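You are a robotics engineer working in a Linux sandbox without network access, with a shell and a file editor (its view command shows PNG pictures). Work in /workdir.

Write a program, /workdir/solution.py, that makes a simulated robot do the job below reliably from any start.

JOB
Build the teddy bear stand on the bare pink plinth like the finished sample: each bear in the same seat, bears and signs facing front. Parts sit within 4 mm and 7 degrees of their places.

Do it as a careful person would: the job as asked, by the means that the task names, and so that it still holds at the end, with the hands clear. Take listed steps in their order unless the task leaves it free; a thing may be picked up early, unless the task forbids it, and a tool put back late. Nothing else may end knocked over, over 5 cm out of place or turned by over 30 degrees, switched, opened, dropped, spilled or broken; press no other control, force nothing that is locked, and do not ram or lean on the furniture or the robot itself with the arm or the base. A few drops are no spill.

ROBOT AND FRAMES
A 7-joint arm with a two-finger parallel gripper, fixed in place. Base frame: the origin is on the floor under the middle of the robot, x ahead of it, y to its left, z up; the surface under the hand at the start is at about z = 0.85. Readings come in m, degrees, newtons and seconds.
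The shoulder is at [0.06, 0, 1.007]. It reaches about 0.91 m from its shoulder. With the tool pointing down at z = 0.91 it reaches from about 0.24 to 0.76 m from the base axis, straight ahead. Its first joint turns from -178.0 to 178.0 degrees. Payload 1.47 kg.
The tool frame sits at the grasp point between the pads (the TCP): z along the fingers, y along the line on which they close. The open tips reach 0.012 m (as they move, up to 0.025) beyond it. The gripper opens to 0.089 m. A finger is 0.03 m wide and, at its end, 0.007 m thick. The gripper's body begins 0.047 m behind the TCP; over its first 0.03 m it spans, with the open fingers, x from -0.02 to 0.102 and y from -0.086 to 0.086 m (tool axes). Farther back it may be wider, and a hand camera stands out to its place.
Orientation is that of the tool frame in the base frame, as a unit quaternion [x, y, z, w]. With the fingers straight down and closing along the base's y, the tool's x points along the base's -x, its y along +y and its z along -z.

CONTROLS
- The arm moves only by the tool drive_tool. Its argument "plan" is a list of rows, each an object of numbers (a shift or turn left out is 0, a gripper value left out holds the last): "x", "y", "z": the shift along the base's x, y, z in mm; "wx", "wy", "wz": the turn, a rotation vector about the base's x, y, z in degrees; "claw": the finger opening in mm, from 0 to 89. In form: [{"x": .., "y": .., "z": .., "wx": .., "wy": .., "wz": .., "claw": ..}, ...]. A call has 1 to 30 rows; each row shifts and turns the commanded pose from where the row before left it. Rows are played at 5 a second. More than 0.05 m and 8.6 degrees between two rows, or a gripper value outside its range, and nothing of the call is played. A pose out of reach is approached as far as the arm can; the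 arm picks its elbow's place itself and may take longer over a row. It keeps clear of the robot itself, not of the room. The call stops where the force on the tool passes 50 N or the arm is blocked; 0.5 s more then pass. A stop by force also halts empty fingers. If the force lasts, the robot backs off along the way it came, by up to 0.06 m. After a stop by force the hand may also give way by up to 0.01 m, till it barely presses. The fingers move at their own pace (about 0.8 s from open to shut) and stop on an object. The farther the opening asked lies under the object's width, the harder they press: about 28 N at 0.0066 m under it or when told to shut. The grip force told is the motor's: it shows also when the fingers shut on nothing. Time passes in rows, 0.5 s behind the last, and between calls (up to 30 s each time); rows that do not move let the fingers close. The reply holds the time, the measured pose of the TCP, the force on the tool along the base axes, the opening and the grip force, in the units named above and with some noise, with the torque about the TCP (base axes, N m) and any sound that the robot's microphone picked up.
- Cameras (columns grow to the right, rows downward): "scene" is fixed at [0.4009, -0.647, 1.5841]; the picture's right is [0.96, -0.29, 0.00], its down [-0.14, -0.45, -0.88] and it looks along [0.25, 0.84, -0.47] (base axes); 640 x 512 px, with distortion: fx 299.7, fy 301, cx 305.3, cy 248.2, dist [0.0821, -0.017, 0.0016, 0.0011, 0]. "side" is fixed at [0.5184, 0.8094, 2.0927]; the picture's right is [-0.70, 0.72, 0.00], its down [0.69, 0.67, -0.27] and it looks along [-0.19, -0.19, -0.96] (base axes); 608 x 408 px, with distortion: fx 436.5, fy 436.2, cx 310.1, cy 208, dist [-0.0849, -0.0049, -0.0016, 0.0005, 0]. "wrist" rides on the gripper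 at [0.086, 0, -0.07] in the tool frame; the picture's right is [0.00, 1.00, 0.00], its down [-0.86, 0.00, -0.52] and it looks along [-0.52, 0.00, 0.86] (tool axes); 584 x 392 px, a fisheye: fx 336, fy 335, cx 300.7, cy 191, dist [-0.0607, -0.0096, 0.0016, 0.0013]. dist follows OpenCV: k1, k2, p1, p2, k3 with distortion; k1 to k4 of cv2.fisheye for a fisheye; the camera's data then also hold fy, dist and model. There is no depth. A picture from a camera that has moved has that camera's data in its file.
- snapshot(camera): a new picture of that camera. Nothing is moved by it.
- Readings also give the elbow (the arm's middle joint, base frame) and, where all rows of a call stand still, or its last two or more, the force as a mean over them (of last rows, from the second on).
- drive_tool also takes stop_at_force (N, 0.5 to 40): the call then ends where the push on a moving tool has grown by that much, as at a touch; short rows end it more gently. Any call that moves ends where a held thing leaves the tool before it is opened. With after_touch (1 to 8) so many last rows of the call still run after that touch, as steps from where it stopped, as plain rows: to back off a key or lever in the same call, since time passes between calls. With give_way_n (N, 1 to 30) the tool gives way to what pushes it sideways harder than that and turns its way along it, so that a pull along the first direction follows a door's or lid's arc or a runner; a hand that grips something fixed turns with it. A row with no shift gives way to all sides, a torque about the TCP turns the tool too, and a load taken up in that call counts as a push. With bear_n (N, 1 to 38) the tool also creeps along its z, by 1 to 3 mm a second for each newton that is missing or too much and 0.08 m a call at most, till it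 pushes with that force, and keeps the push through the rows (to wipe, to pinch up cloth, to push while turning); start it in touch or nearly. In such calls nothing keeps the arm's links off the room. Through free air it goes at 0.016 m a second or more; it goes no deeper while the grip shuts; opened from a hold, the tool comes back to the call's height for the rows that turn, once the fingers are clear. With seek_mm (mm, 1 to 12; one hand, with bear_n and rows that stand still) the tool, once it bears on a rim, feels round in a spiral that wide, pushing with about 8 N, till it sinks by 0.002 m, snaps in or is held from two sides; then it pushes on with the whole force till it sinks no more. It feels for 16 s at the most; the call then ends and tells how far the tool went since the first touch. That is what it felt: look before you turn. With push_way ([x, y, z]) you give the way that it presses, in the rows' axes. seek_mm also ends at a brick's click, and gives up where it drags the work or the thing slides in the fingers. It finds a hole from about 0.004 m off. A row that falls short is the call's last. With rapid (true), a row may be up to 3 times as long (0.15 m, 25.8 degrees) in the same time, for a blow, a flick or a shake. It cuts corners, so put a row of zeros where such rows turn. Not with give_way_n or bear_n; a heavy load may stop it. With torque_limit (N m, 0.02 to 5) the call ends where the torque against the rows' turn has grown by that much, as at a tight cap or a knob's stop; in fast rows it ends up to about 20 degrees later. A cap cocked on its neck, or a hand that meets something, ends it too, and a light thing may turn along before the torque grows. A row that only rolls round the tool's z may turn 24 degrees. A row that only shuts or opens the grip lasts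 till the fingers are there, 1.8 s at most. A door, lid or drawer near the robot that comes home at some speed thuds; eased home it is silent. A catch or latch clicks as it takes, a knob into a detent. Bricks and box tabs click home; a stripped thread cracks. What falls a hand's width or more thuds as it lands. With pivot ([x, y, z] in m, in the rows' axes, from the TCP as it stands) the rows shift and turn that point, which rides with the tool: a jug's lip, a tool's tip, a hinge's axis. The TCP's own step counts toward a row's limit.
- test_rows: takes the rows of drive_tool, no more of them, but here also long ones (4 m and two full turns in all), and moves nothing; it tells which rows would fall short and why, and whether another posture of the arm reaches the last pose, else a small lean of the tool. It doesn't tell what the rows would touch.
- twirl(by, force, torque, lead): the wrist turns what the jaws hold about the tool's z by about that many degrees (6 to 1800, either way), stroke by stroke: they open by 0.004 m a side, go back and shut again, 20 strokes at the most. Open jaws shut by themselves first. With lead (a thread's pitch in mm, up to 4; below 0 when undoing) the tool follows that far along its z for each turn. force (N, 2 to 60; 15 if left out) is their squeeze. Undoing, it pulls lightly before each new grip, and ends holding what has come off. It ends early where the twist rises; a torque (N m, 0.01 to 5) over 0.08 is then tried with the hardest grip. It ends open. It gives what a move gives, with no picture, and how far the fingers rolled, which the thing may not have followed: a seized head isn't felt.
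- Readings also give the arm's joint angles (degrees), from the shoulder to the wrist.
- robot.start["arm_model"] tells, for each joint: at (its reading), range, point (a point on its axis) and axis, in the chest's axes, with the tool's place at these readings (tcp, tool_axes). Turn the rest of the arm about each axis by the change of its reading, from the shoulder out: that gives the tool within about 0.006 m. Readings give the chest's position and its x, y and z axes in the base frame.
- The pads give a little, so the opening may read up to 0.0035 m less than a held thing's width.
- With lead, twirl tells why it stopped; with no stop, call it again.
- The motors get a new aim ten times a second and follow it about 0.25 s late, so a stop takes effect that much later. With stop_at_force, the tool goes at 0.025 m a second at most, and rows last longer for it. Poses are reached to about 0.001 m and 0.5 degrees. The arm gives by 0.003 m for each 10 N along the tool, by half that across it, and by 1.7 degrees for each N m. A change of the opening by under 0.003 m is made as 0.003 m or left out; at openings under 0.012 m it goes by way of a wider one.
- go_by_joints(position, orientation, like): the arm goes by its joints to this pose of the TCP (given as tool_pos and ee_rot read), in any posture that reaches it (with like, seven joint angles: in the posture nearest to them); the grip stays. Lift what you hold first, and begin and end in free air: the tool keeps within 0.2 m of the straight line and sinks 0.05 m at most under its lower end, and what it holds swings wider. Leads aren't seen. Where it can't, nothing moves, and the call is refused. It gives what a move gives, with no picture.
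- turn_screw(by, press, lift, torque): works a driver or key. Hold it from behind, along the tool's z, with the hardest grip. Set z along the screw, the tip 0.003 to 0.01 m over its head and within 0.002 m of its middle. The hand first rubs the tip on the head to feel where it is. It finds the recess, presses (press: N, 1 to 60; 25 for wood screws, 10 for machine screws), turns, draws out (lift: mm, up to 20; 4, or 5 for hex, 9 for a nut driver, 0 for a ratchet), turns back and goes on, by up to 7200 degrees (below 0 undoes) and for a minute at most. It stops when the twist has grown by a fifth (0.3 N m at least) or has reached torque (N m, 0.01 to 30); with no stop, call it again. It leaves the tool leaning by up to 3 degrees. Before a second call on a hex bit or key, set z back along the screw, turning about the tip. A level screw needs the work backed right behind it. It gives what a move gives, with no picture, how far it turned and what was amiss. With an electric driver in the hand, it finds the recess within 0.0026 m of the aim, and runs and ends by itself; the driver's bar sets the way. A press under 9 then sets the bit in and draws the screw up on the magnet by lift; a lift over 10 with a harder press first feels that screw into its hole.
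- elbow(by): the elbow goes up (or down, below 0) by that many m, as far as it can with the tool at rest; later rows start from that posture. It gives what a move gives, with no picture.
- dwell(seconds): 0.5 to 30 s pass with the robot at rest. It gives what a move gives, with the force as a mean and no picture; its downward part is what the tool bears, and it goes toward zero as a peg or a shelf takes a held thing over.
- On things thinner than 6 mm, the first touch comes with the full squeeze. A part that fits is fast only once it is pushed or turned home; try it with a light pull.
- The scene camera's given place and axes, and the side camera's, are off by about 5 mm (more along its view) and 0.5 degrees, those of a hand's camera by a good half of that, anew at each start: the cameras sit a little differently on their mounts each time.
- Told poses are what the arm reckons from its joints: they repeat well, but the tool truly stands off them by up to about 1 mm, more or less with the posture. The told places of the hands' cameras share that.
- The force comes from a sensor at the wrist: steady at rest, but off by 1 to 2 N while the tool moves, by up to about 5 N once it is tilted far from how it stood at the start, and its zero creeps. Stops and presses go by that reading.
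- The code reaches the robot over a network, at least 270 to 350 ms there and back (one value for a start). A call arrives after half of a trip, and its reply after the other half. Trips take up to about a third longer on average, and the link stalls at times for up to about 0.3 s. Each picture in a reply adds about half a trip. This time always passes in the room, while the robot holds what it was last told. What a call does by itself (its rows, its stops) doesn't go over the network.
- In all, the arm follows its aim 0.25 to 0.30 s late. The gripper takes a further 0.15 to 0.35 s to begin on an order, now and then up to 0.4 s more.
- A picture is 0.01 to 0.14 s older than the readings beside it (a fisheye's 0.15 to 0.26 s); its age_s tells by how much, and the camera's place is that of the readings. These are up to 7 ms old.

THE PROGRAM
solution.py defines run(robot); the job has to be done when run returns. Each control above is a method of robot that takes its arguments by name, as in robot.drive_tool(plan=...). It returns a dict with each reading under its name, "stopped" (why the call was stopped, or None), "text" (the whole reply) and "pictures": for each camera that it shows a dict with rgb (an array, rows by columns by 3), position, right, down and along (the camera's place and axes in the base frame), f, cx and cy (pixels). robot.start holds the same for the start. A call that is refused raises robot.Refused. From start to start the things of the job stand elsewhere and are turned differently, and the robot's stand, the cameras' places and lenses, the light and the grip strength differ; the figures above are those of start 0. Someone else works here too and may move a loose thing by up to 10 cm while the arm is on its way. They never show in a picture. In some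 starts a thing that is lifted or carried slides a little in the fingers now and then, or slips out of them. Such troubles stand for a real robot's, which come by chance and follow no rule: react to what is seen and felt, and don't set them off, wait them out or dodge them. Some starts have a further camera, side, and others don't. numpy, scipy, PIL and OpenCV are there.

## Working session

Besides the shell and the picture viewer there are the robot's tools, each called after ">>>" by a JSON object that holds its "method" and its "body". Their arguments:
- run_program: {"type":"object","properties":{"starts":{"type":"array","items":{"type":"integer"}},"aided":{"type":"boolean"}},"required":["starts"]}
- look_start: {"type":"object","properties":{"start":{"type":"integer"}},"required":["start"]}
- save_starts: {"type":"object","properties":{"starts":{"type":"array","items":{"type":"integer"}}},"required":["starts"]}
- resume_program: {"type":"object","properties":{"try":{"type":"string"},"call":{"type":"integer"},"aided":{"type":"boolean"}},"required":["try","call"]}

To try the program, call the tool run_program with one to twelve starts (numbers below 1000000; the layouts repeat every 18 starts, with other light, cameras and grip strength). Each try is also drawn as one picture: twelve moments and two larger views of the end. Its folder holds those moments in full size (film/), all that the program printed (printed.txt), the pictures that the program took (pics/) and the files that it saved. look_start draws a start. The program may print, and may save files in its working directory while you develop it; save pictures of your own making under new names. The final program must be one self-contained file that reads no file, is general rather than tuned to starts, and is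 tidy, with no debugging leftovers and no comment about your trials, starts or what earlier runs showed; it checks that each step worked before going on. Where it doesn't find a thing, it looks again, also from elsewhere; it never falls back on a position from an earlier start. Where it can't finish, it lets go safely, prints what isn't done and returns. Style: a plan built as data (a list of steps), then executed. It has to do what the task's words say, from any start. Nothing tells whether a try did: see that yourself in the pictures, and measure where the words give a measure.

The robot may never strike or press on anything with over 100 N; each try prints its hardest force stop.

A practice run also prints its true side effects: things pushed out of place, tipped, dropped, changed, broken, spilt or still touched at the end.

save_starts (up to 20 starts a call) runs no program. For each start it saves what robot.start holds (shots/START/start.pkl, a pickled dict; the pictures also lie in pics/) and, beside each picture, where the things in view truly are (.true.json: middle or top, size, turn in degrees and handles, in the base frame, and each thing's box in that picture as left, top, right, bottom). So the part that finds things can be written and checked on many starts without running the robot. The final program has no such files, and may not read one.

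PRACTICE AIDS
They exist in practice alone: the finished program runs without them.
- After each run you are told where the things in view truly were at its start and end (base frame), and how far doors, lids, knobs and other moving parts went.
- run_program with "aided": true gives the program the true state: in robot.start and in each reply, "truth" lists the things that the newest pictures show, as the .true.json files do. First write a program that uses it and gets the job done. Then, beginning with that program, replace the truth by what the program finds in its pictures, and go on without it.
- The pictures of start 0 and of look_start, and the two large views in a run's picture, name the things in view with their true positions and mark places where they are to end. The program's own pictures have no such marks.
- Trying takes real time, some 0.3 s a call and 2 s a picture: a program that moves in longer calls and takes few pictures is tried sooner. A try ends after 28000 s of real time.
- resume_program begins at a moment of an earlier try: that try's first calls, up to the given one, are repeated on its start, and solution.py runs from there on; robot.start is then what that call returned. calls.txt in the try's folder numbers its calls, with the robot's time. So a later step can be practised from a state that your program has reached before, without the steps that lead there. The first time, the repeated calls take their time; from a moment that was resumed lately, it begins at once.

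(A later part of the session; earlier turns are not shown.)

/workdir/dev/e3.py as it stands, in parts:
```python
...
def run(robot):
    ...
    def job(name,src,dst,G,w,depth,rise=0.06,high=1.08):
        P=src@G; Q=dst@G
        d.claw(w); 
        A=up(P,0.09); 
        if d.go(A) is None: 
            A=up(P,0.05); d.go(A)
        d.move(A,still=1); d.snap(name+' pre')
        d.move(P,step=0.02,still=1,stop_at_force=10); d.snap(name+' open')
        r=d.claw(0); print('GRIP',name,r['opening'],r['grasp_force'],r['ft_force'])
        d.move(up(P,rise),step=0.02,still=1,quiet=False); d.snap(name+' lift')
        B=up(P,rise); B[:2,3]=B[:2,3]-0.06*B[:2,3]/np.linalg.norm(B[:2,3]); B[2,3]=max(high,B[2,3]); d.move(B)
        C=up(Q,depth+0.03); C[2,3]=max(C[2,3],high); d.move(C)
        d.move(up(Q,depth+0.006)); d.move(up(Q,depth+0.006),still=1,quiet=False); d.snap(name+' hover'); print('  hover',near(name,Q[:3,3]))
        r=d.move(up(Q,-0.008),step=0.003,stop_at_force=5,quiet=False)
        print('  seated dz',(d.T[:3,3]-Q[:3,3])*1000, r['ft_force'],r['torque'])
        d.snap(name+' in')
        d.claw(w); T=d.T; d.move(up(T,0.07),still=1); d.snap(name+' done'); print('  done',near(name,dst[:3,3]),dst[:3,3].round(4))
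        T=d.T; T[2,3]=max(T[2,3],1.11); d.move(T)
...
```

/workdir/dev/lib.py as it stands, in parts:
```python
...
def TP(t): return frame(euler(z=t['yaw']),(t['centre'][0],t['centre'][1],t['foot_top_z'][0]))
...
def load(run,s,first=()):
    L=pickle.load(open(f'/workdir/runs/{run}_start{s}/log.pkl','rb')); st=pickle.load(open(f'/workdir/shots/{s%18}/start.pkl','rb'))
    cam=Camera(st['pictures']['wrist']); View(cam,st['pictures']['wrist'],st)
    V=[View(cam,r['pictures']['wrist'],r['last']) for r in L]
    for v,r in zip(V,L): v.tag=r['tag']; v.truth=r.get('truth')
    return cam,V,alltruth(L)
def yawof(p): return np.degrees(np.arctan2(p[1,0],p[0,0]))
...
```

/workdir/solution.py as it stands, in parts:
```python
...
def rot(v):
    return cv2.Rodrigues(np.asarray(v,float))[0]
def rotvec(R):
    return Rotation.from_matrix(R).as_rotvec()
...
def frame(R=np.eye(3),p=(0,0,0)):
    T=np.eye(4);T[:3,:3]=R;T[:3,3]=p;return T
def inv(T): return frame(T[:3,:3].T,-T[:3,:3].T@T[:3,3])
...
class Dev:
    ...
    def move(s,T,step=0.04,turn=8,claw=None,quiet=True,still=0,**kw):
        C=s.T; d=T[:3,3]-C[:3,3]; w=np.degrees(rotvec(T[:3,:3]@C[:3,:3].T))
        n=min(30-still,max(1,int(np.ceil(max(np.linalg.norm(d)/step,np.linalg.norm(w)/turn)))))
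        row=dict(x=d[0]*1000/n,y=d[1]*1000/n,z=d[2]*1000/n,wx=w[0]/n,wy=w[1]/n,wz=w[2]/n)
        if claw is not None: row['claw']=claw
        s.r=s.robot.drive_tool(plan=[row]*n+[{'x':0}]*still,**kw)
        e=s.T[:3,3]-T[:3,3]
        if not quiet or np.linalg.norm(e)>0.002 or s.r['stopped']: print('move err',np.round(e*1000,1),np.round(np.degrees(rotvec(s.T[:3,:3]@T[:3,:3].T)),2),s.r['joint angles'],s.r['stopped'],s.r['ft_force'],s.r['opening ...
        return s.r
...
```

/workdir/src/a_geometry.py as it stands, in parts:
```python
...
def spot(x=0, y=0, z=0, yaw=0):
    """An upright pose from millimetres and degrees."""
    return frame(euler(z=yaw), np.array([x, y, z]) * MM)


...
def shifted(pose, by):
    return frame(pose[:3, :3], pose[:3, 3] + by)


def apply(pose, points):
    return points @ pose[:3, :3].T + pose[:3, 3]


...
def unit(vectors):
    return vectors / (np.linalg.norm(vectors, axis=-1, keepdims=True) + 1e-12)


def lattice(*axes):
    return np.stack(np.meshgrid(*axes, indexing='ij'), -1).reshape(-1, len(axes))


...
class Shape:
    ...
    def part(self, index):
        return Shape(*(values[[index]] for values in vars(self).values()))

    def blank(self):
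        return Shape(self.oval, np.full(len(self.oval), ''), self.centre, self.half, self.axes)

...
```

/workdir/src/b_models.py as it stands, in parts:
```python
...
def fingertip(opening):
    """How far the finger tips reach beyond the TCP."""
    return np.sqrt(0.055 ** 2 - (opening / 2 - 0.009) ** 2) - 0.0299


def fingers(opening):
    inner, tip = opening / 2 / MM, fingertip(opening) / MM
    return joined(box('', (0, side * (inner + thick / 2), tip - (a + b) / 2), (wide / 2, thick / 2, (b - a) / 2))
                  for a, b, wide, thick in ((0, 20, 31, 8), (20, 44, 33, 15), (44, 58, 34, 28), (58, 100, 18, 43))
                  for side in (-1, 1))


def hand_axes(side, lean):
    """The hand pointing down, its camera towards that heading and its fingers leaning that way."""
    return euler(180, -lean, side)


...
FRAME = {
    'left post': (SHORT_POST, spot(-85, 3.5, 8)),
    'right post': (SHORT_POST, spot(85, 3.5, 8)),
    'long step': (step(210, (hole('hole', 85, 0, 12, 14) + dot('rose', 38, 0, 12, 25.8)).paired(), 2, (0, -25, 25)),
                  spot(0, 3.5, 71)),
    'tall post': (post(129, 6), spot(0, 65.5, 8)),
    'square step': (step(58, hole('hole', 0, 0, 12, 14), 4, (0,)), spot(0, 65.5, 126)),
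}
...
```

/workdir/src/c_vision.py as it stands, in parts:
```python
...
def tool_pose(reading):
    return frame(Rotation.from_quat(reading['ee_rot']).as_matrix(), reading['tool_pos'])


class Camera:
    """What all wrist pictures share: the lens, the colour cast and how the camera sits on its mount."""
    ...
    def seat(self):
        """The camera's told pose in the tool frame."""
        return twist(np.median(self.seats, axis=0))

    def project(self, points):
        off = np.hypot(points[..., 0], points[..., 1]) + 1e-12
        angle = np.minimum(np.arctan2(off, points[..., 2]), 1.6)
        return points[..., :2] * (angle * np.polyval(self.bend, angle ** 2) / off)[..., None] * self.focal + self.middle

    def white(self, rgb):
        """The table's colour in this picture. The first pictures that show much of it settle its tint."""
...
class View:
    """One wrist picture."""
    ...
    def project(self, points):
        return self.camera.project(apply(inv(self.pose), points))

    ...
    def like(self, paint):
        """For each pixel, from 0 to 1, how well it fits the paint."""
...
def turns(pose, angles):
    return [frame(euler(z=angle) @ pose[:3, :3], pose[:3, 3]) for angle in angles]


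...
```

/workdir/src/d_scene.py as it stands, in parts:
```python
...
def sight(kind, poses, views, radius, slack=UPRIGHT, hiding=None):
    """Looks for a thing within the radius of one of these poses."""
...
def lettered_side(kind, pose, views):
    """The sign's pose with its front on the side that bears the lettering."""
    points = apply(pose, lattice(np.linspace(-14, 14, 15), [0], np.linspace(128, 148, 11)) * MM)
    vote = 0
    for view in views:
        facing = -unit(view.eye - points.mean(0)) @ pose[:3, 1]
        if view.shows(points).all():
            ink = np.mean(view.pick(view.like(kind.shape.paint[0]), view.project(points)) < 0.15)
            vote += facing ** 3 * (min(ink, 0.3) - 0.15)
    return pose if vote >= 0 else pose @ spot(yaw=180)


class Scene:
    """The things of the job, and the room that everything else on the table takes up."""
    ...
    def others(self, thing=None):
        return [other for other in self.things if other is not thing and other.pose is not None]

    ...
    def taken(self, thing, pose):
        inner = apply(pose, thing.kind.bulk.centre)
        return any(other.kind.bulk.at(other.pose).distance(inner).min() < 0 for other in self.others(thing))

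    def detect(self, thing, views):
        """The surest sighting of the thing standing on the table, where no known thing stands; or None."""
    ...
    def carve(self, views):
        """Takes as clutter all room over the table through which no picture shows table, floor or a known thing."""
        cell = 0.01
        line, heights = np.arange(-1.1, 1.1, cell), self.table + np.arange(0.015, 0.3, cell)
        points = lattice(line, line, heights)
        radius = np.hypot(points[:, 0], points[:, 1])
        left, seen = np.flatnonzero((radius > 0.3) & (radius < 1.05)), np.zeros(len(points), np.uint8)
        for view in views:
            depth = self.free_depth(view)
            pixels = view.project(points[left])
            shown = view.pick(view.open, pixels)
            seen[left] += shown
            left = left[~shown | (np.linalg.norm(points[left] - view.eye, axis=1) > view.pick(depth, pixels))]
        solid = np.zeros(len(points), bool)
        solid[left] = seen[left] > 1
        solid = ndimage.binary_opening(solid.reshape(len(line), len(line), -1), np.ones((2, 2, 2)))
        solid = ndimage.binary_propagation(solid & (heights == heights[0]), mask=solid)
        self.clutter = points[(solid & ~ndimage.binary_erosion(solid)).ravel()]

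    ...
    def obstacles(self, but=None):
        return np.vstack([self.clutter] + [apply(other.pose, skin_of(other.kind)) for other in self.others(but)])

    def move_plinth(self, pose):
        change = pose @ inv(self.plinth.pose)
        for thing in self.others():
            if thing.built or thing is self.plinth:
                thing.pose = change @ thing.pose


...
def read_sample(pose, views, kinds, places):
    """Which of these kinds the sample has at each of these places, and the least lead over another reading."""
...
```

View /tmp/m.png

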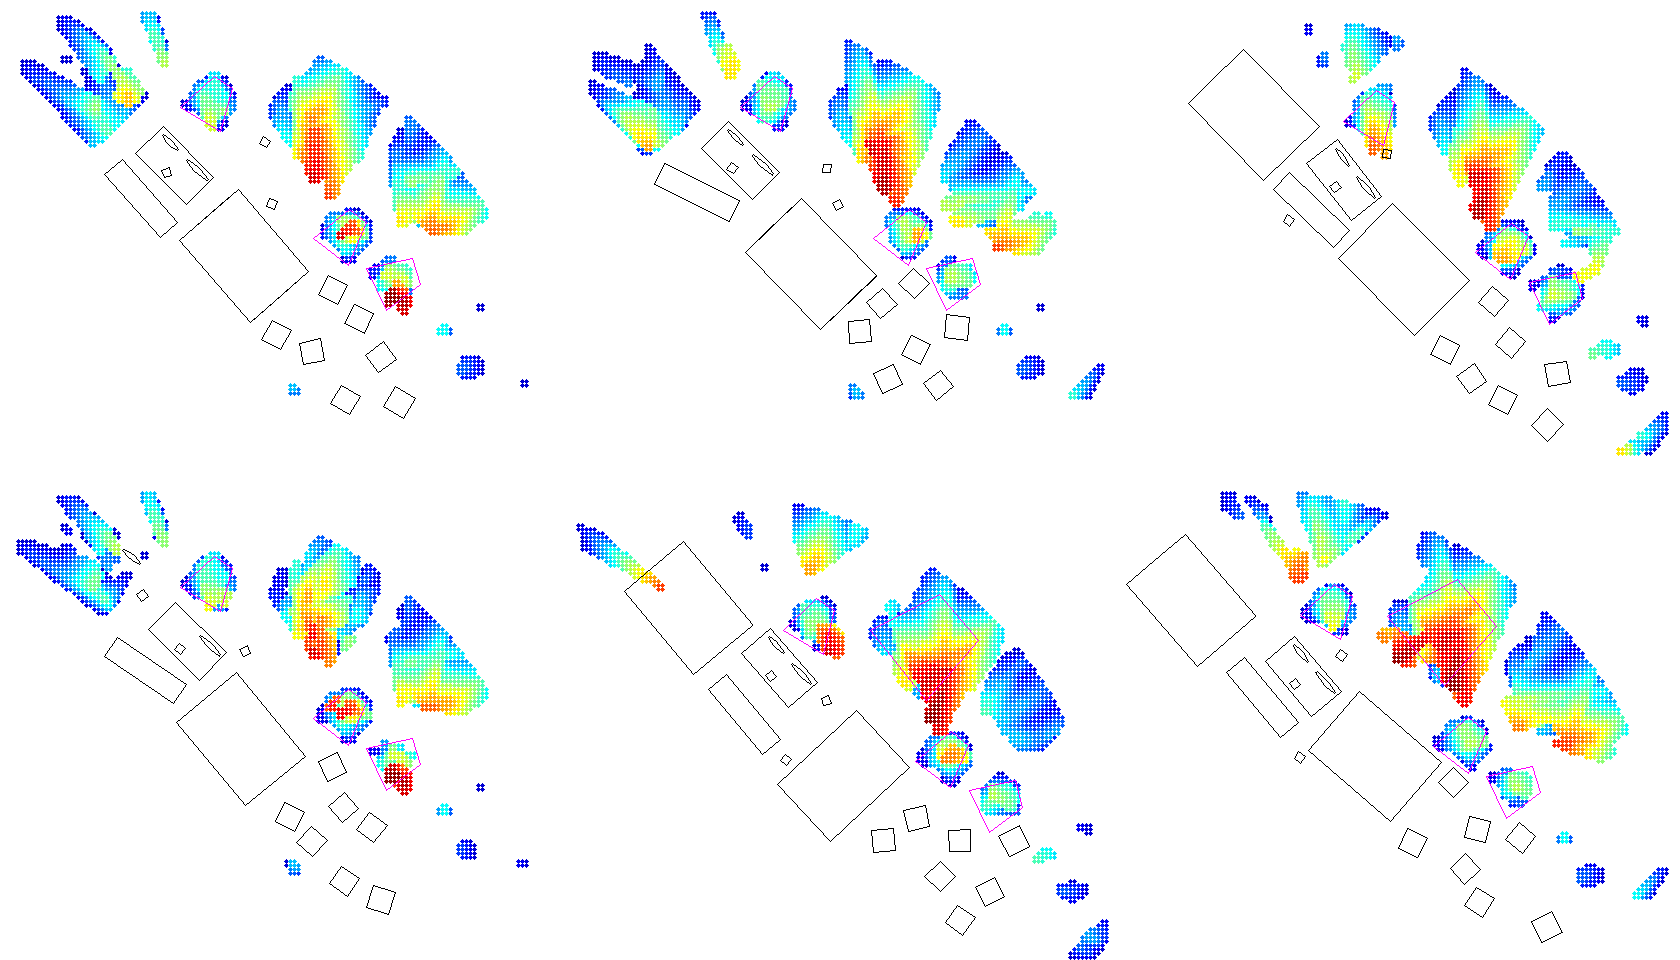

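```bash
cd /workdir/src; python - <<'E'
s=open('d_scene.py').read()
s=s.replace("""            ink = np.mean(view.pick(view.like(kind.shape.paint[0]), view.project(points)) < 0.15)
            vote += facing ** 3 * (min(ink, 0.3) - 0.15)
""","""            tones = view.pick(view.rgb, view.project(points))[:, 1] / view.white[1]
            vote += facing ** 3 * (min(tones.std(), 0.12) - 0.06)
""")
s=s.replace("""        inner = apply(pose, thing.kind.bulk.centre)
        return any(other.kind.bulk.at(other.pose).distance(inner).min() < 0 for other in self.others(thing))
""","""        bulk, bulks = thing.kind.bulk.at(pose), [other.kind.bulk.at(other.pose) for other in self.others(thing)]
        return any(min(other.distance(bulk.centre).min(), bulk.distance(other.centre).min()) < 0 for other in bulks)
""")
s=s.replace("""        solid = ndimage.binary_propagation(""","""        solid &= ndimage.binary_dilation(solid[..., :4].any(2))[..., None]
        solid = ndimage.binary_propagation(""")
open('d_scene.py','w').write(s)
E
cat > e_motion.py <<'E'
# ---------------------------------------------------------------- reach and room

class Trouble(Exception):
    """A move or a check did not go as it should."""


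class Arm:
    """The arm's kinematics, with the elbow up."""

    def __init__(self, start):
        model, chest = start['arm_model'], frame(np.array(start['chest axes']).T, start['chest position'])
        self.zero, self.range = np.array(model['at']) * DEG, np.array(model['range']) * DEG
        self.points, self.axes = apply(chest, np.array(model['point'])), unit(model['axis'] @ chest[:3, :3].T)
        self.tool = chest @ frame(Rotation.from_matrix(np.array(model['tool_axes']).T).as_matrix(), model['tcp'])
        self.shoulder = self.points[0] * [1, 1, 0]

    def polar(self, pose):
        """The pose's bearing, radius and height, and how far its camera is turned from straight outwards."""
        x, y, z = pose[:3, 3] - self.shoulder
        bearing, side = np.arctan2(y, x), np.arctan2(pose[0, 1], -pose[1, 1])
        return np.array([bearing, np.hypot(x, y), z, (side - bearing + np.pi) % (2 * np.pi) - np.pi])

    def point(self, bearing, radius, height):
        return self.shoulder + [radius * np.cos(bearing), radius * np.sin(bearing), height]

    def forward(self, joints):
        moved, points, axes = np.eye(4), [], []
        for point, axis, angle in zip(self.points, self.axes, joints - self.zero):
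            points.append(apply(moved, point))
            axes.append(moved[:3, :3] @ axis)
            turn = rot(axis * angle)
            moved = moved @ frame(turn, point - turn @ point)
        tool = moved @ self.tool
        return tool, np.vstack([np.cross(axes, tool[:3, 3] - points).T, 0.3 * np.array(axes).T])

    def joints(self, pose):
        """Joint angles that reach the pose with room to spare, or None."""
        bearing, _, _, roll = self.polar(pose)
        joints = np.array([bearing, 0.3, 0, 1.5, 0, 1.3, -roll])
        for _ in range(25):
            tool, jacobian = self.forward(joints)
            miss = np.r_[pose[:3, 3] - tool[:3, 3], 0.3 * rotvec(pose[:3, :3] @ tool[:3, :3].T)]
            if np.linalg.norm(miss) < 0.5 * MM:
                spare = np.minimum(joints - self.range[:, 0], self.range[:, 1] - joints) / DEG
                return joints if spare.min() > 18 and joints[3] < 143 * DEG else None
            jacobian[:, 2] = 0
            change = jacobian.T @ np.linalg.solve(jacobian @ jacobian.T + 1e-4 * np.eye(6), miss)
            joints += change * min(1, 0.5 / np.abs(change).max())
        return None

    def reaches(self, *poses):
        return all(self.joints(pose) is not None for pose in poses)

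    def raised(self, pose, height, pull=0):
        """The pose at this height or its own, drawn in by the pull and as far as its reach needs; or None."""
        bearing, radius, own, _ = self.polar(pose)
        for inwards in np.arange(pull, 0.3, 0.015):
            high = frame(pose[:3, :3], self.point(bearing, radius - inwards, max(own, height)))
            if self.reaches(high):
                return high
        return None

    def sweep(self, start, end):
        """Poses on an arc round the shoulder that turn the hand within the range of its last joint."""
        a, b = self.polar(start), self.polar(end)
        turn = (b - a) @ [1, 0, 0, 1]
        distance, angle = gap(start, end)
        if angle < 20:
            turn = 0
        tilt = rotvec(start[:3, :3].T @ rot(-turn * UP) @ end[:3, :3])
        count = int(max(distance / 0.025, (abs(turn) + np.linalg.norm(tilt)) / DEG / 7)) + 1
        return [frame(rot(turn * t * UP) @ start[:3, :3] @ rot(tilt * t), self.point(*(a + (b - a) * t)[:3]))
                for t in np.linspace(0, 1, count + 1)[1:]]


class Room:
    """Finds grips and routes that keep the hand, and what it holds, clear of the scene."""

    def __init__(self, arm, scene, but=None):
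        self.arm, self.table, self.points = arm, scene.table, scene.obstacles(but)

    def clearance(self, body, poses):
        """The least distance, up to 0.03 m, between the scene and this body or the wrist at these poses."""
        corners = body.corners().reshape(-1, 3)
        least, low, high = 0.03, corners.min(0) - 0.03, corners.max(0) + 0.03
        for pose in poses:
            local = apply(inv(pose), self.points)
            local = local[((local > low) & (local < high)).all(1)]
            back = unit((self.arm.shoulder - pose[:3, 3]) * [1, 1, 0])
            wrist = pose[:3, 3] - 0.25 * pose[:3, 2] + 0.076 * unit(back - pose[:3, 2] * (back @ pose[:3, 2]))
            tall = self.points[self.points[:, 2] > wrist[2] - 0.09]
            along = np.clip((tall - wrist) @ back, 0, 0.15)
            least = min(least, body.distance(local).min(initial=1),
                        np.linalg.norm(tall - wrist - along[:, None] * back, axis=1).min(initial=1) - 0.055)
        return least

    def route(self, start, end, body):
        """Up, across and down, as low as leaves room to spare."""
        best, best_cost = None, np.inf
        tight = min(0.01, self.clearance(body, [start, end]) - MM)
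        floor = self.table + 0.02 + max(pose[2, 3] - apply(pose, body.corners())[..., 2].min() for pose in (start, end))
        lowest = max(floor, min(start[2, 3], end[2, 3]))
        for cost, rise, pull in sorted((rise + 1.5 * pull, rise, pull)
                                       for rise in np.arange(0, 0.26, 0.025) for pull in (0, 0.05, 0.1)):
            if cost >= best_cost:
                break
            first, last = (self.arm.raised(pose, lowest + rise, pull) for pose in (start, end))
            if first is None or last is None:
                continue
            up, across, down = self.arm.sweep(start, first), self.arm.sweep(first, last), self.arm.sweep(last, end)
            room, legs = self.clearance(body, [first] + across), self.clearance(body, up + down)
            cost += 15 * max(0, 0.018 - room) + 30 * max(0, tight - legs) + (min(room, legs) < min(tight, 2 * MM))
            if cost < best_cost and self.arm.reaches(*across[::2]):
                best, best_cost = up + across + down, cost
        print('    route', round(best_cost, 3), best and round(max(p[2, 3] for p in best), 3), round(tight, 4))  #D
        if best_cost >= 1:
            raise Trouble('no clear way')
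        return best

    def spread(self, grip, poses):
        """The opening that leaves most room round the part and the fingers at these poses, and that room."""
        options = []
        for side in (8 * MM, 4.5 * MM):
            opening = min(grip.width + 2 * side, 0.088)
            room = self.clearance(PALM + fingers(opening), poses)
            options.append((min(room, 1.5 * side), opening))
            if room > 1.5 * side:
                break
        return max(options)[::-1]

    def choose(self, kind, pose, places):
        """The best grip on a part at this pose that also serves at one of the places, and that place; or None."""
        options = []
        for grip, place in itertools.product(kind.grips, places):
            take, put = pose @ grip.pose, place @ grip.pose
            rolls = np.array([self.arm.polar(take)[3], self.arm.polar(put)[3]]) / np.pi
            if max(take[2, 2], put[2, 2]) < -0.5:
                options.append((grip.cost + 0.5 * (rolls ** 2).sum() + 0.3 * np.ptp(rolls), grip, place, take, put))
        best, best_cost, at_take = None, np.inf, {}
        for cost, grip, place, take, put in sorted(options, key=lambda option: option[0]):
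            if cost >= best_cost:
                break
            if grip not in at_take:
                poses = [take, backed(take, 0.025), backed(take, APPROACH), shifted(take, lift_of(kind))]
                low = apply(take, fingers(grip.width).corners())[..., 2].min() - self.table
                at_take[grip] = self.spread(grip, poses)[1] if low > 0.5 * MM and self.arm.reaches(*poses[::3]) else -1
            poses = [put, shifted(put, lift_of(kind))]
            if at_take[grip] < MM or not self.arm.reaches(*poses):
                continue
            rooms = np.array([at_take[grip], self.spread(grip, poses)[1]])
            cost += (((0.012 - rooms) / 0.006) ** 2).sum()
            if rooms.min() > MM and cost < best_cost:
                best, best_cost = (grip, place), cost
                note = rooms  #D
        if best:  #D
            print('    grip', round(best_cost, 2), note.round(4), 'lean', round(np.arcsin((best[0].pose)[2, 0]) / DEG), 'w', round(best[0].width, 4), 'roll', [round(self.arm.polar(p @ best[0].pose)[3] / DEG) for p in (pose, best[1])])  #D
        return best


APPROACH = 0.06


def backed(pose, by):
    return shifted(pose, -by * pose[:3, 2])


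def lift_of(kind):
    """The straight way up that frees a part from its place."""
    return (kind.sunk + 0.015) * UP


E
cat > f_builder.py <<'E'
# ---------------------------------------------------------------- the job

@dataclass
class Step:
    part: str
    place: np.ndarray  # on the plinth
    needs: tuple = ()  # the parts that bear it


def make_plan(seated, posted):
    """The steps from the ground up, given the sample's bears seat by seat and its signs socket by socket."""
    def frame_step(name, *needs):
        return Step(name, FRAME[name][1], needs)
    bearers = [(), (), (), ('long step',), ('long step',), ('square step',)]
    bears = [Step(*each) for each in zip(seated, SEATS, bearers)]
    signs = [Step(*each) for each in zip(posted, SIGN_SOCKETS)]
    return [frame_step('left post'), frame_step('right post'), frame_step('long step', 'left post', 'right post'),
            *bears[:5], frame_step('tall post'), frame_step('square step', 'tall post'), *signs, bears[5]]


class Builder:
    SAFE = 0.28  # over the table, for the TCP on its way
    SETTLED = np.array([1.5 * MM, 1.5 * MM, 0.5 * MM, 0.1 * DEG, 0.1 * DEG, 0.5 * DEG])

    def __init__(self, robot):
        self.robot, self.reading, self.tool = robot, robot.start, tool_pose(robot.start)
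        self.arm, self.scene = Arm(robot.start), Scene(table=0.85)
        self.camera = Camera(robot.start['pictures']['wrist'])
        self.survey = []  # the overviews taken so far
        self.held = None  # (thing, its pose in the tool frame, grip)

    # ---- moving

    def follow(self, poses, step=0.045, claw=None, **guard):
        """Drives the tool through the poses and rests there. Gives why it was stopped, or None."""
        rows, last = [], self.tool
        for pose in poses:
            shift, turn = pose[:3, 3] - last[:3, 3], rotvec(pose[:3, :3] @ last[:3, :3].T) / DEG
            count = int(np.ceil(max(np.linalg.norm(shift) / step, np.linalg.norm(turn) / 8) - 1e-3))
            rows += [dict(zip(('x', 'y', 'z', 'wx', 'wy', 'wz'), np.r_[shift / MM, turn] / count)) for _ in range(count)]
            last = pose if count else last
        rows.append({'x': 0})
        if claw is not None:
            rows = [{**row, 'claw': claw / MM} for row in rows]
        for batch in np.array_split(rows, (len(rows) + 29) // 30):
            self.reading = self.robot.drive_tool(plan=list(batch), **guard)
            if self.reading['stopped']:
                break
        reached = tool_pose(self.reading)
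        distance, angle = gap(reached, last)
        self.tool = last if distance < 1.5 * MM and angle < 1 and not self.reading['stopped'] else reached
        return self.reading['stopped'] or ('the arm fell short' if distance > 6 * MM or angle > 3 else None)

    def move(self, poses, **options):
        stopped = self.follow(poses, **options)
        if stopped:
            raise Trouble(stopped)

    def claw(self, opening):
        self.reading = self.robot.drive_tool(plan=[{'claw': opening / MM}])

    def body(self):
        hand = PALM + fingers(self.reading['opening'])
        return hand + self.held[0].kind.bulk.at(self.held[1]) if self.held else hand

    def go(self, pose, **options):
        """Takes the hand to the pose by a clear route."""
        self.move(Room(self.arm, self.scene).route(self.tool, pose, self.body()), **options)

    def rise(self):
        height = self.scene.table + self.SAFE
        if self.tool[2, 3] < height - 0.01:
            high = self.arm.raised(self.tool, height)
            self.go(shifted(self.tool, (height - self.tool[2, 3]) * UP) if high is None else high)

    def fly(self, pose):
        """Takes the empty hand to a pose high over everything, with the elbow up."""
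        self.rise()
        self.reading = self.robot.go_by_joints(position=list(pose[:3, 3]), like=list(self.arm.joints(pose) / DEG),
                                               orientation=list(Rotation.from_matrix(pose[:3, :3]).as_quat()))
        self.tool = tool_pose(self.reading)
        if self.reading['stopped']:
            raise Trouble(self.reading['stopped'])
        self.follow([])

    # ---- looking

    def look(self):
        view = View(self.camera, self.robot.snapshot(camera='wrist')['pictures']['wrist'], self.reading)
        self.tool = view.tool
        return view

    def look_at(self, target, distance=0.4, turn=0, slant=10):
        """A picture of the target from high up, as near as can be to this slant and this turn from its bearing."""
        bearing = self.arm.polar(frame(origin=target))[0] / DEG
        aim = apply(self.camera.seat, np.array([0, -0.08, 1.0])) - self.camera.seat[:3, 3]
        options = lattice(np.arange(-0.08, 0.25, 0.04), np.arange(-60, 61, 15), np.arange(-36, 60, 6))
        for farther, aside, lower in options[np.argsort(np.linalg.norm(options / [0.08, 30, 15], axis=1))]:
            axes = hand_axes(bearing + turn + aside, slant + lower + 27)
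            pose = frame(axes, target - axes @ (self.camera.seat[:3, 3] + (distance + farther) * aim))
            if pose[2, 3] > self.scene.table + self.SAFE - 0.01 and self.arm.reaches(pose):
                self.fly(pose)
                return self.look()
        raise Trouble('no view of that place')

    def sweep(self, bearings):
        """Pictures of the table at these bearings, by turns of its near and of its far part."""
        return [self.look_at(self.arm.point(bearing * DEG, radius, self.scene.table), distance, slant=slant)
                for bearing, (radius, distance, slant) in zip(bearings, itertools.cycle([(0.58, 0.46, 20), (0.68, 0.42, -3)]))]

    @property
    def bearing(self):
        return self.arm.polar(self.scene.plinth.pose)[0] / DEG

    def find_plinth(self):
        """Finds the plinth, and from it how the camera sits on its mount."""
        plinth, first = self.scene.plinth, self.arm.polar(self.tool)[0] / DEG
        View(self.camera, self.robot.start['pictures']['wrist'], self.robot.start)
        self.claw(0.089)
        for aside in (0, 30, -30, 60, -60, 90, -90, 120, -120):
            view, = self.sweep([np.clip(first + aside, -140, 140)])
            seen = self.scene.detect(plinth, [view])
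            if seen is None or seen.colour < 0.3:
                continue
            views = [self.look_at(seen.pose[:3, 3], 0.38, turn, slant) for turn, slant in ((-80, -20), (0, 0), (80, -20))]
            seen = sight(PLINTH, turns(seen.pose, range(0, 360, 10)), views, 0.03)
            if seen.colour > 0.4:
                plinth.pose, outline = fit(PLINTH.shape, seen.pose, views, reaches=(10, 6, 4, 3, 2, 2), mount=True)
                print('plinth', plinth.pose[:3, 3], outline, self.camera.mount[:3, 3] / MM)  #D
                self.survey += views
                return
        raise Trouble('the plinth was not found')

    def detect_all(self, views):
        for thing in self.scene.things:
            if thing.pose is None:
                seen = self.scene.detect(thing, views)
                thing.pose = seen and seen.pose

    def study_sample(self):
        """Looks at the sample till it is clear which bear has which seat and which sign which socket."""
        sample, views = self.scene.sample, []
        for aside in (0, 55, -55, 80, -80, 105, -105):
            if aside:
                self.survey.append(self.look_at(self.arm.point((self.bearing + aside) * DEG, 0.82, self.scene.table + 0.05),
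                                                0.55, slant=40))
            seen = self.scene.detect(sample, self.survey)
            if seen is None:
                continue
            sample.pose = seen.pose
            back = np.arctan2(sample.pose[1, 1], sample.pose[0, 1]) - self.arm.polar(sample.pose)[0]
            for turn, slant in ((1, 35), (0.3, 20), (1.5, 45)):
                views.append(self.look_at(sample.middle, 0.4, turn * np.clip(np.arcsin(np.sin(back)) / DEG, -45, 45), slant))
                sample.pose = sight(SAMPLE, turns(sample.pose, (0, -10, 10)), views, 0.02).pose
                seated, lead = read_sample(sample.pose, views, BEARS, SEATS)
                posted, sign_lead = read_sample(sample.pose, views, SIGNS, SIGN_SOCKETS)
                print('sample', seated, posted, lead, sign_lead)  #D
                if min(lead, sign_lead) > 0.15:
                    self.survey += views
                    return seated, posted
            sample.pose = None
        raise Trouble('the sample could not be read')

    def take_stock(self):
        self.find_plinth()
        self.survey += self.sweep(self.bearing + np.arange(-60, 61, 15))
        layout = self.study_sample()
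        self.detect_all(self.survey)
        self.scene.carve(self.survey)
        return layout

    def check(self, thing, view, radius=0.012):
        """Whether the picture shows the thing about where it was; if so, it is there from now on."""
        kind = thing.kind
        angles = (0, -15, 15, -30, 30, 45) if kind.sides == 4 else (0, -10, 10)
        seen = sight(kind, turns(thing.pose, angles), [view], radius, hiding=self.scene.hiding(thing, thing.pose))
        print('    check', thing.name, round(seen.colour, 2), round(seen.outline, 2), np.round(gap(seen.pose, thing.pose), 4), self.robot.off(thing, seen.pose))  #D
        if seen.sure:
            thing.pose = seen.pose
        return seen.sure

    def search(self, thing, near):
        """Looks for a lost thing, first near this point and then over the whole table."""
        thing.pose, thing.built = None, False
        views = []
        looks = [lambda turn=turn, slant=slant: [self.look_at(near, 0.38, turn, slant)]
                 for turn, slant in ((0, 10), (60, -15), (-60, -15)) if near is not None]
        for look in looks + [lambda: self.sweep(self.bearing + np.arange(-75, 76, 15))]:
            views += look()
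            seen = self.scene.detect(thing, views)
            if seen:
                thing.pose = seen.pose
                return
        raise Trouble(f'the {thing.name} was not found')

    def check_plinth(self, view):
        plinth = self.scene.plinth
        hiding = self.scene.hiding(plinth, plinth.pose)
        if self.held:
            carried = self.held[0].kind.shape.at(view.tool @ self.held[1]).blank()
            hiding = hiding + carried if hiding else carried
        pose, outline = fit(PLINTH.shape, plinth.pose, [view], self.SETTLED, hiding=hiding)
        print('    plinth', round(outline, 2), ((pose - plinth.pose)[:3, 3] / MM).round(1), round(gap(pose, plinth.pose)[1], 2))  #D
        if outline > 0.4:
            self.scene.move_plinth(pose)
        return outline > 0.4

    def check_held(self, view):
        """Finds how the part sits in the fingers."""
        thing, pose, grip = self.held
        soft = 3 if thing.name in BEARS else 1
        slack = np.array([3 * MM, 0.4 * MM * soft, 3 * MM, 0.6 * DEG * soft, 3 * DEG, 0.6 * DEG * soft])
        pads = view.tool @ frame(origin=(0, 0, fingertip(grip.width) - PAD))
        pose, outline = fit(thing.kind.shape, view.tool @ pose, [view], slack, pads, reaches=(8, 6, 4, 3, 2))
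        change = inv(view.tool) @ pose @ grip.pose  #D
        print('    held', round(outline, 2), (change[:3, 3] / MM).round(1), (rotvec(change[:3, :3]) / DEG).round(1), self.robot.off(thing, pose))  #D
        self.held = thing, inv(view.tool) @ pose, grip

    # ---- handling

    def holding(self):
        return self.reading['opening'] > max(self.held[2].width - 8 * MM, 1.5 * MM)

    def pick(self, thing, places):
        """Takes the part by a grip that also serves at one of the places, and gives that place."""
        room = Room(self.arm, self.scene, but=thing)
        choice = room.choose(thing.kind, thing.pose, places)
        if choice is None:
            raise Trouble(f'no grip on the {thing.name}')
        grip, place = choice
        planned = thing.pose
        take = planned @ grip.pose
        opening, _ = room.spread(grip, [take, backed(take, 0.025)])
        self.fly(self.arm.raised(backed(take, APPROACH), self.scene.table + self.SAFE))
        self.go(backed(take, APPROACH), claw=opening)
        for distance in (0, None):
            if not self.check(thing, self.look()):
                raise Trouble(f'the {thing.name} is not where it was')
            thing.pose = min(turns(thing.pose, range(0, 360, 360 // thing.kind.sides)), key=lambda p: gap(p, planned)[1])
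            take = thing.pose @ grip.pose
            if distance is not None:
                self.move([backed(take, APPROACH - 0.005)])
            self.move([take], step=0.005, stop_at_force=8)
        self.claw(0)
        print('    grip', self.reading['opening'], round(grip.width, 4), self.reading['grasp_force'], self.reading['ft_force'])  #D
        if not -5 * MM < self.reading['opening'] - grip.width < 3 * MM or self.reading['opening'] < 1.5 * MM:
            raise Trouble(f'the fingers did not close on the {thing.name} as they should')
        self.held, thing.pose, thing.built = (thing, inv(grip.pose), grip), None, False
        self.move([shifted(self.tool, lift_of(thing.kind))], step=0.012)
        return place

    def put(self, place):
        """Sets the held part at this place on the plinth and lets go."""
        thing, plinth = self.held[0], self.scene.plinth
        kind = thing.kind

        def tool_at(height):
            return shifted(plinth.pose @ place, height * UP) @ inv(self.held[1])
        self.go(tool_at(lift_of(kind)[2]))
        for _ in range(4):
            if not self.holding():
                raise Trouble(f'the {thing.name} slipped out')
            view = self.look()
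            self.check_held(view)
            self.check_plinth(view)
            over = tool_at(kind.sunk + 5 * MM)
            distance, angle = gap(self.tool @ self.held[1], over @ self.held[1])
            self.move([over], step=0.01)
            if distance < 1.5 * MM and angle < 1.5:
                break
        self.follow([tool_at(-2 * MM)], step=0.003, stop_at_force=8 if kind.sunk else 4)
        high = self.tool[2, 3] - tool_at(0)[2, 3]
        print('    seated', round(high / MM, 1), self.reading['ft_force'], self.reading['stopped'])  #D
        if high > 4 * MM:
            raise Trouble(f'the {thing.name} did not go home')
        self.let_go(plinth.pose @ place)
        thing.built = True
        self.check(thing, self.look(), 0.006)

    def let_go(self, pose):
        thing, _, grip = self.held
        away = shifted(self.tool, 0.045 * UP)
        self.claw(Room(self.arm, self.scene).spread(grip, [self.tool, away])[0])
        self.held = None
        self.move([away], step=0.02)
        thing.pose = pose

    def do(self, step):
        thing = self.scene.parts[step.part]
        if thing.pose is None:
            self.search(thing, None)
        places = [step.place @ spot(yaw=angle) for angle in range(0, 360, 360 // thing.kind.sides)]
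        plinth = self.scene.plinth.pose
        self.put(inv(plinth) @ self.pick(thing, [plinth @ place for place in places]))

    def run(self):
        for step in make_plan(*self.take_stock()):
            print(step.part, self.reading['clock'])  #D
            self.do(step)
        self.rise()


def run(robot):
    robot = Logged(robot)  #D
    with robot:  #D
        Builder(robot).run()
E
cat > y_debug.py <<'E'


import pickle, sys, traceback, time as _time
class Logged:
    NAMES = {'plinth': 'bear stand plinth', 'sample': 'finished sample', 'holder': 'post holder', 'left post': 'short post', 'right post': 'short post'}
    def __init__(s, robot):
        s.robot, s.start, s.Refused, s.log, s.truth, s.n = robot, robot.start, robot.Refused, [('start', {}, s.pack(robot.start))], robot.start.get('truth'), 0
    def pack(s, r):
        r = dict(r); r['pictures'] = {k: {**p, 'rgb': cv2.imencode('.png', p['rgb'])[1]} for k, p in (r.get('pictures') or {}).items() if k == 'wrist'}
        return r
    def __getattr__(s, name):
        def call(**kw):
            r = getattr(s.robot, name)(**kw); s.log.append((name, kw, s.pack(r)))
            if name == 'snapshot':
                s.truth = r.get('truth'); print('  [pic %d call %d]' % (s.n, len(s.log) - 1)); s.n += 1
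            if r.get('stopped'): print('  [call %d stopped: %s]' % (len(s.log) - 1, r['stopped']))
            snd = [l for l in r['text'].split('\n') if 'sound' in l or 'heard' in l]
            if snd: print('  [call %d %s]' % (len(s.log) - 1, snd))
            return r
        return call
    def off(s, thing, pose):
        name = s.NAMES.get(thing.name, 'pocket bear' if 'bear' in thing.name else thing.name)
        c = thing.kind.bulk.at(pose).corners().reshape(-1, 3); c = apply(pose, np.array([0, 0, thing.kind.bulk.corners()[..., 2].max() / 2]))
        ts = [t for t in s.truth or [] if t['name'] == name]
        if not ts: return ''
        t = min(ts, key=lambda t: np.linalg.norm(c - t['centre'])); sym = 360 / thing.kind.sides
        return 'TRUE off %s yaw %.1f tilt %s' % (((c - t['centre']) / MM).round(1), (np.arctan2(pose[1, 0], pose[0, 0]) / DEG - t.get('yaw', 0) + sym / 2) % sym - sym / 2, t.get('tilt'))
    def __enter__(s):
        s.out = sys.stdout; sys.stdout = open('debug.txt', 'w', buffering=1); s.t = _time.process_time()
    def __exit__(s, kind, err, tb):
        if err: traceback.print_exception(err, file=sys.stdout)
        sys.stdout = s.out; pickle.dump(s.log, open('log.pkl', 'wb'))
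        print('cpu', round(_time.process_time() - s.t), 'pics', s.n, repr(err))
        return True
E
cat > ../dev/make.py <<'E'
import glob,sys
final=len(sys.argv)>1
src=''.join(open(f).read() for f in sorted(glob.glob('/workdir/src/[a-x]_*.py' if final else '/workdir/src/[a-y]_*.py')))
if final: src=''.join(l for l in src.splitlines(True) if not l.rstrip().endswith('#D'))
open('/workdir/solution.py','w').write(src); compile(src,'s','exec'); print(len(src.splitlines()),'lines')
E
cd ..; python dev/make.py
cat > dev/t9.py <<'E'
exec(open('/workdir/dev/lib.py').read())
M=pickle.load(open('/tmp/mounts.pkl','rb'))
import io,contextlib
for s in map(int,sys.argv[1:]):
    cam,V,T=load('007',s); cam.mount=M[s]; V=V[1:11]+V[12:]; t0=time.time(); S=Scene(0.85)
    st=pickle.load(open(f'/workdir/shots/{s}/start.pkl','rb')); arm=Arm(st)
    try: S.clutter,P=pickle.load(open(f'/tmp/scene{s}.pkl','rb'))
    except Exception:
        for th in S.things:
            with contextlib.redirect_stdout(io.StringIO()): seen=S.detect(th,V)
            th.pose=seen and seen.pose
            if th.name=='sample': th.pose=TP([t for t in T if t['name']=='finished sample'][0])
        S.carve(V); P=[t.pose for t in S.things]; pickle.dump((S.clutter,P),open(f'/tmp/scene{s}.pkl','wb'))
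    for th,p in zip(S.things,P): th.pose=p
    print('START',s,[round(yawof(S.parts[n].pose)) for n in SIGNS if S.parts[n].pose is not None])
    for step in make_plan(['yellow bear','red bear','purple bear','pink bear','white bear','brown bear'],list(SIGNS)):
        th=S.parts[step.part]; t0=time.time(); buf=io.StringIO()
        if th.pose is None: print(step.part,'missing'); continue
        with contextlib.redirect_stdout(buf):
            room=Room(arm,S,th); ch=room.choose(th.kind,th.pose,[S.plinth.pose@step.place@spot(yaw=a) for a in range(0,360,360//th.kind.sides)])
            if ch:
                g,pl=ch; take=th.pose@g.pose; put=pl@g.pose
                try:
                    op=room.spread(g,[take])[0]
                    Room(arm,S).route(arm.raised(backed(take,APPROACH),1.13),backed(take,APPROACH),PALM+fingers(op))
                    room.route(shifted(take,lift_of(th.kind)),shifted(put,lift_of(th.kind)),PALM+fingers(g.width)+th.kind.bulk.at(inv(g.pose)))
                except Trouble as e: print('TROUBLE',e)
            else: print('NO GRIP')
        th.pose=S.plinth.pose@step.place
        print(f'{step.part:12}',' '.join(buf.getvalue().split()),'t',round(time.time()-t0,1))
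E
python dev/t9.py 0 1 7
```

```text
1273 lines
START 0 [-45, -44]
left post    grip 0.08 [0.012 0.012] lean 16 w 0.02 roll [-10, -30] route 0.0 1.13 0.01 route 0.025 0.967 0.01 t 0.2
right post   grip 0.03 [0.012 0.012] lean 8 w 0.02 roll [5, -12] route 0.0 1.13 0.01 route 0.025 0.967 0.01 t 0.1
long step    grip 0.38 [0.01 0.012] lean 24 w 0.058 roll [38, 69] route 0.0 1.13 0.01 route 0.118 0.974 0.01 t 0.7
yellow bear  grip 0.03 [0.012 0.012] lean 8 w 0.0423 roll [-15, -24] route 0.0 1.13 0.01 route 0.1 1.039 0.0065 t 0.6
red bear     grip 0.11 [0.012 0.012] lean 8 w 0.0423 roll [19, -33] route 0.0 1.13 0.01 route 0.15 1.089 0.0065 t 1.4
purple bear  grip 0.08 [0.012 0.012] lean 8 w 0.0423 roll [25, -14] route 0.0 1.13 0.01 route 0.1 1.039 0.0065 t 0.4
pink bear    grip 0.16 [0.012 0.012] lean 16 w 0.0423 roll [36, -25] route 0.0 1.13 0.01 route 0.115 1.038 0.01 t 0.5
white bear   grip 0.13 [0.012 0.011] lean 0 w 0.0423 roll [23, -17] route 0.0 1.13 0.01 route 0.1 1.039 0.01 t 0.4
tall post    grip 0.16 [0.012 0.012] lean 8 w 0.02 roll [-68, -19] route 0.0 1.13 0.01 route 0.125 1.078 0.01 t 0.8
square step  grip 0.06 [0.012 0.012] lean 8 w 0.058 roll [-38, -19] route 0.0 1.13 0.01 route 0.19 1.027 0.01 t 0.9
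sale sign    grip 0.98 [0.012 0.012] lean -24 w 0.004 roll [-131, -98] route 0.025 1.13 0.01 route 0.15 1.201 0.01 t 1.7
heart sign   grip 0.15 [0.012 0.012] lean 0 w 0.004 roll [56, 62] route 0.0 1.13 0.01 route 0.025 1.064 0.01 t 0.2
brown bear   grip 0.16 [0.012 0.012] lean 8 w 0.0423 roll [50, -19] route 0.0 1.13 0.01 route 0.2 1.139 0.01 t 1.1
START 1 [-45, -43]
left post    grip 0.04 [0.012 0.012] lean 8 w 0.02 roll [-33, -25] route 0.015 1.13 0.01 route 0.025 0.967 0.01 t 0.1
right post   grip 0.05 [0.012 0.012] lean 8 w 0.02 roll [20, -5] route 0.0 1.13 0.01 route 0.025 0.967 0.01 t 0.2
long step    grip 0.17 [0.012 0.012] lean 8 w 0.058 roll [60, 75] route 0.0 1.13 0.01 route 0.075 0.976 0.01 t 0.3
yellow bear  grip 0.21 [0.012 0.012] lean 8 w 0.0423 roll [-82, -18] route 0.0 1.13 0.01 route 0.1 1.039 0.0065 t 0.7
red bear     grip 0.08 [0.012 0.012] lean 8 w 0.0423 roll [-48, -27] route 0.0 1.13 0.01 route 0.1 1.039 0.0065 t 1.0
purple bear  grip 0.02 [0.012 0.012] lean 8 w 0.0423 roll [4, -7] route 0.0 1.13 0.01 route 0.1 1.039 0.0065 t 0.4
pink bear    grip 0.21 [0.012 0.012] lean 8 w 0.0423 roll [-80, -20] route 0.0 1.13 0.01 route 0.1 1.039 0.01 t 0.5
white bear   grip 0.64 [0.012 0.011] lean 8 w 0.0423 roll [150, -11] route 0.0 1.13 0.01 route 0.1 1.039 0.01 t 1.2
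tall post    grip 0.07 [0.011 0.012] lean 8 w 0.02 roll [-31, -14] route 0.0 1.13 0.01 route 0.05 1.053 0.01 t 0.4
square step  grip 0.31 [0.012 0.012] lean 24 w 0.058 roll [62, -14] route 0.0 1.13 0.01 route 0.15 1.054 0.01 t 1.0
sale sign    grip 0.96 [0.012 0.012] lean -24 w 0.004 roll [-130, -93] route 0.025 1.13 0.01 route 0.125 1.176 0.01 t 1.3
heart sign   grip 0.4 [0.012 0.012] lean 8 w 0.004 roll [58, 67] route 0.0 1.13 0.01 route 0.025 1.064 0.01 t 0.2
brown bear   grip 0.08 [0.012 0.012] lean 8 w 0.0423 roll [27, -14] route 0.0 1.13 0.01 route 0.2 1.139 0.01 t 1.1
START 7 [-49, -47]
left post    grip 0.15 [0.012 0.012] lean 0 w 0.02 roll [47, -2] route 0.005 1.13 0.01 route 0.025 0.967 0.01 t 0.3
right post   grip 0.22 [0.012 0.012] lean 8 w 0.02 roll [74, 87] route 0.0 1.13 0.01 route 0.025 0.967 0.01 t 0.2
long step    grip 0.12 [0.012 0.012] lean 8 w 0.058 roll [49, -3] route 0.0 1.13 0.01 route 0.137 1.026 0.01 t 0.5
yellow bear  grip 0.41 [0.012 0.012] lean 8 w 0.0423 roll [37, -100] route 0.0 1.13 0.01 route 0.1 1.039 0.0065 t 0.8
red bear     grip 0.36 [0.012 0.012] lean 8 w 0.0423 roll [24, -99] route 0.0 1.13 0.01 route 0.125 1.064 0.0065 t 0.9
purple bear  grip 0.31 [0.012 0.012] lean 8 w 0.0423 roll [-12, -102] route 0.0 1.13 0.01 route 0.1 1.039 0.0065 t 0.7
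pink bear    grip 0.27 [0.012 0.012] lean 8 w 0.0423 roll [-14, -92] route 0.0 1.13 0.01 route 0.1 1.039 0.01 t 0.4
white bear   grip 0.28 [0.012 0.011] lean 8 w 0.0423 roll [-18, -93] route 0.0 1.13 0.01 route 0.1 1.039 0.01 t 0.4
tall post    grip 0.21 [0.012 0.012] lean 8 w 0.02 roll [-36, -85] route 0.0 1.13 0.01 route 0.15 1.153 0.01 t 1.8
square step  grip 1.08 [0.011 0.012] lean 48 w 0.058 roll [15, 95] route 0.0 1.13 0.01 route 0.15 1.054 0.01 t 1.1
sale sign    grip 0.39 [0.012 0.012] lean 8 w 0.004 roll [55, 7] route 0.0 1.13 0.01 route 0.15 1.201 0.01 t 1.8
heart sign   grip 0.19 [0.012 0.012] lean 0 w 0.004 roll [64, 5] route 0.0 1.13 0.01 route 0.075 1.113 0.01 t 0.5
brown bear   grip 0.4 [0.012 0.012] lean 8 w 0.0423 roll [56, -85] route 0.0 1.13 0.01 route 0.15 1.089 0.01 t 0.6
```

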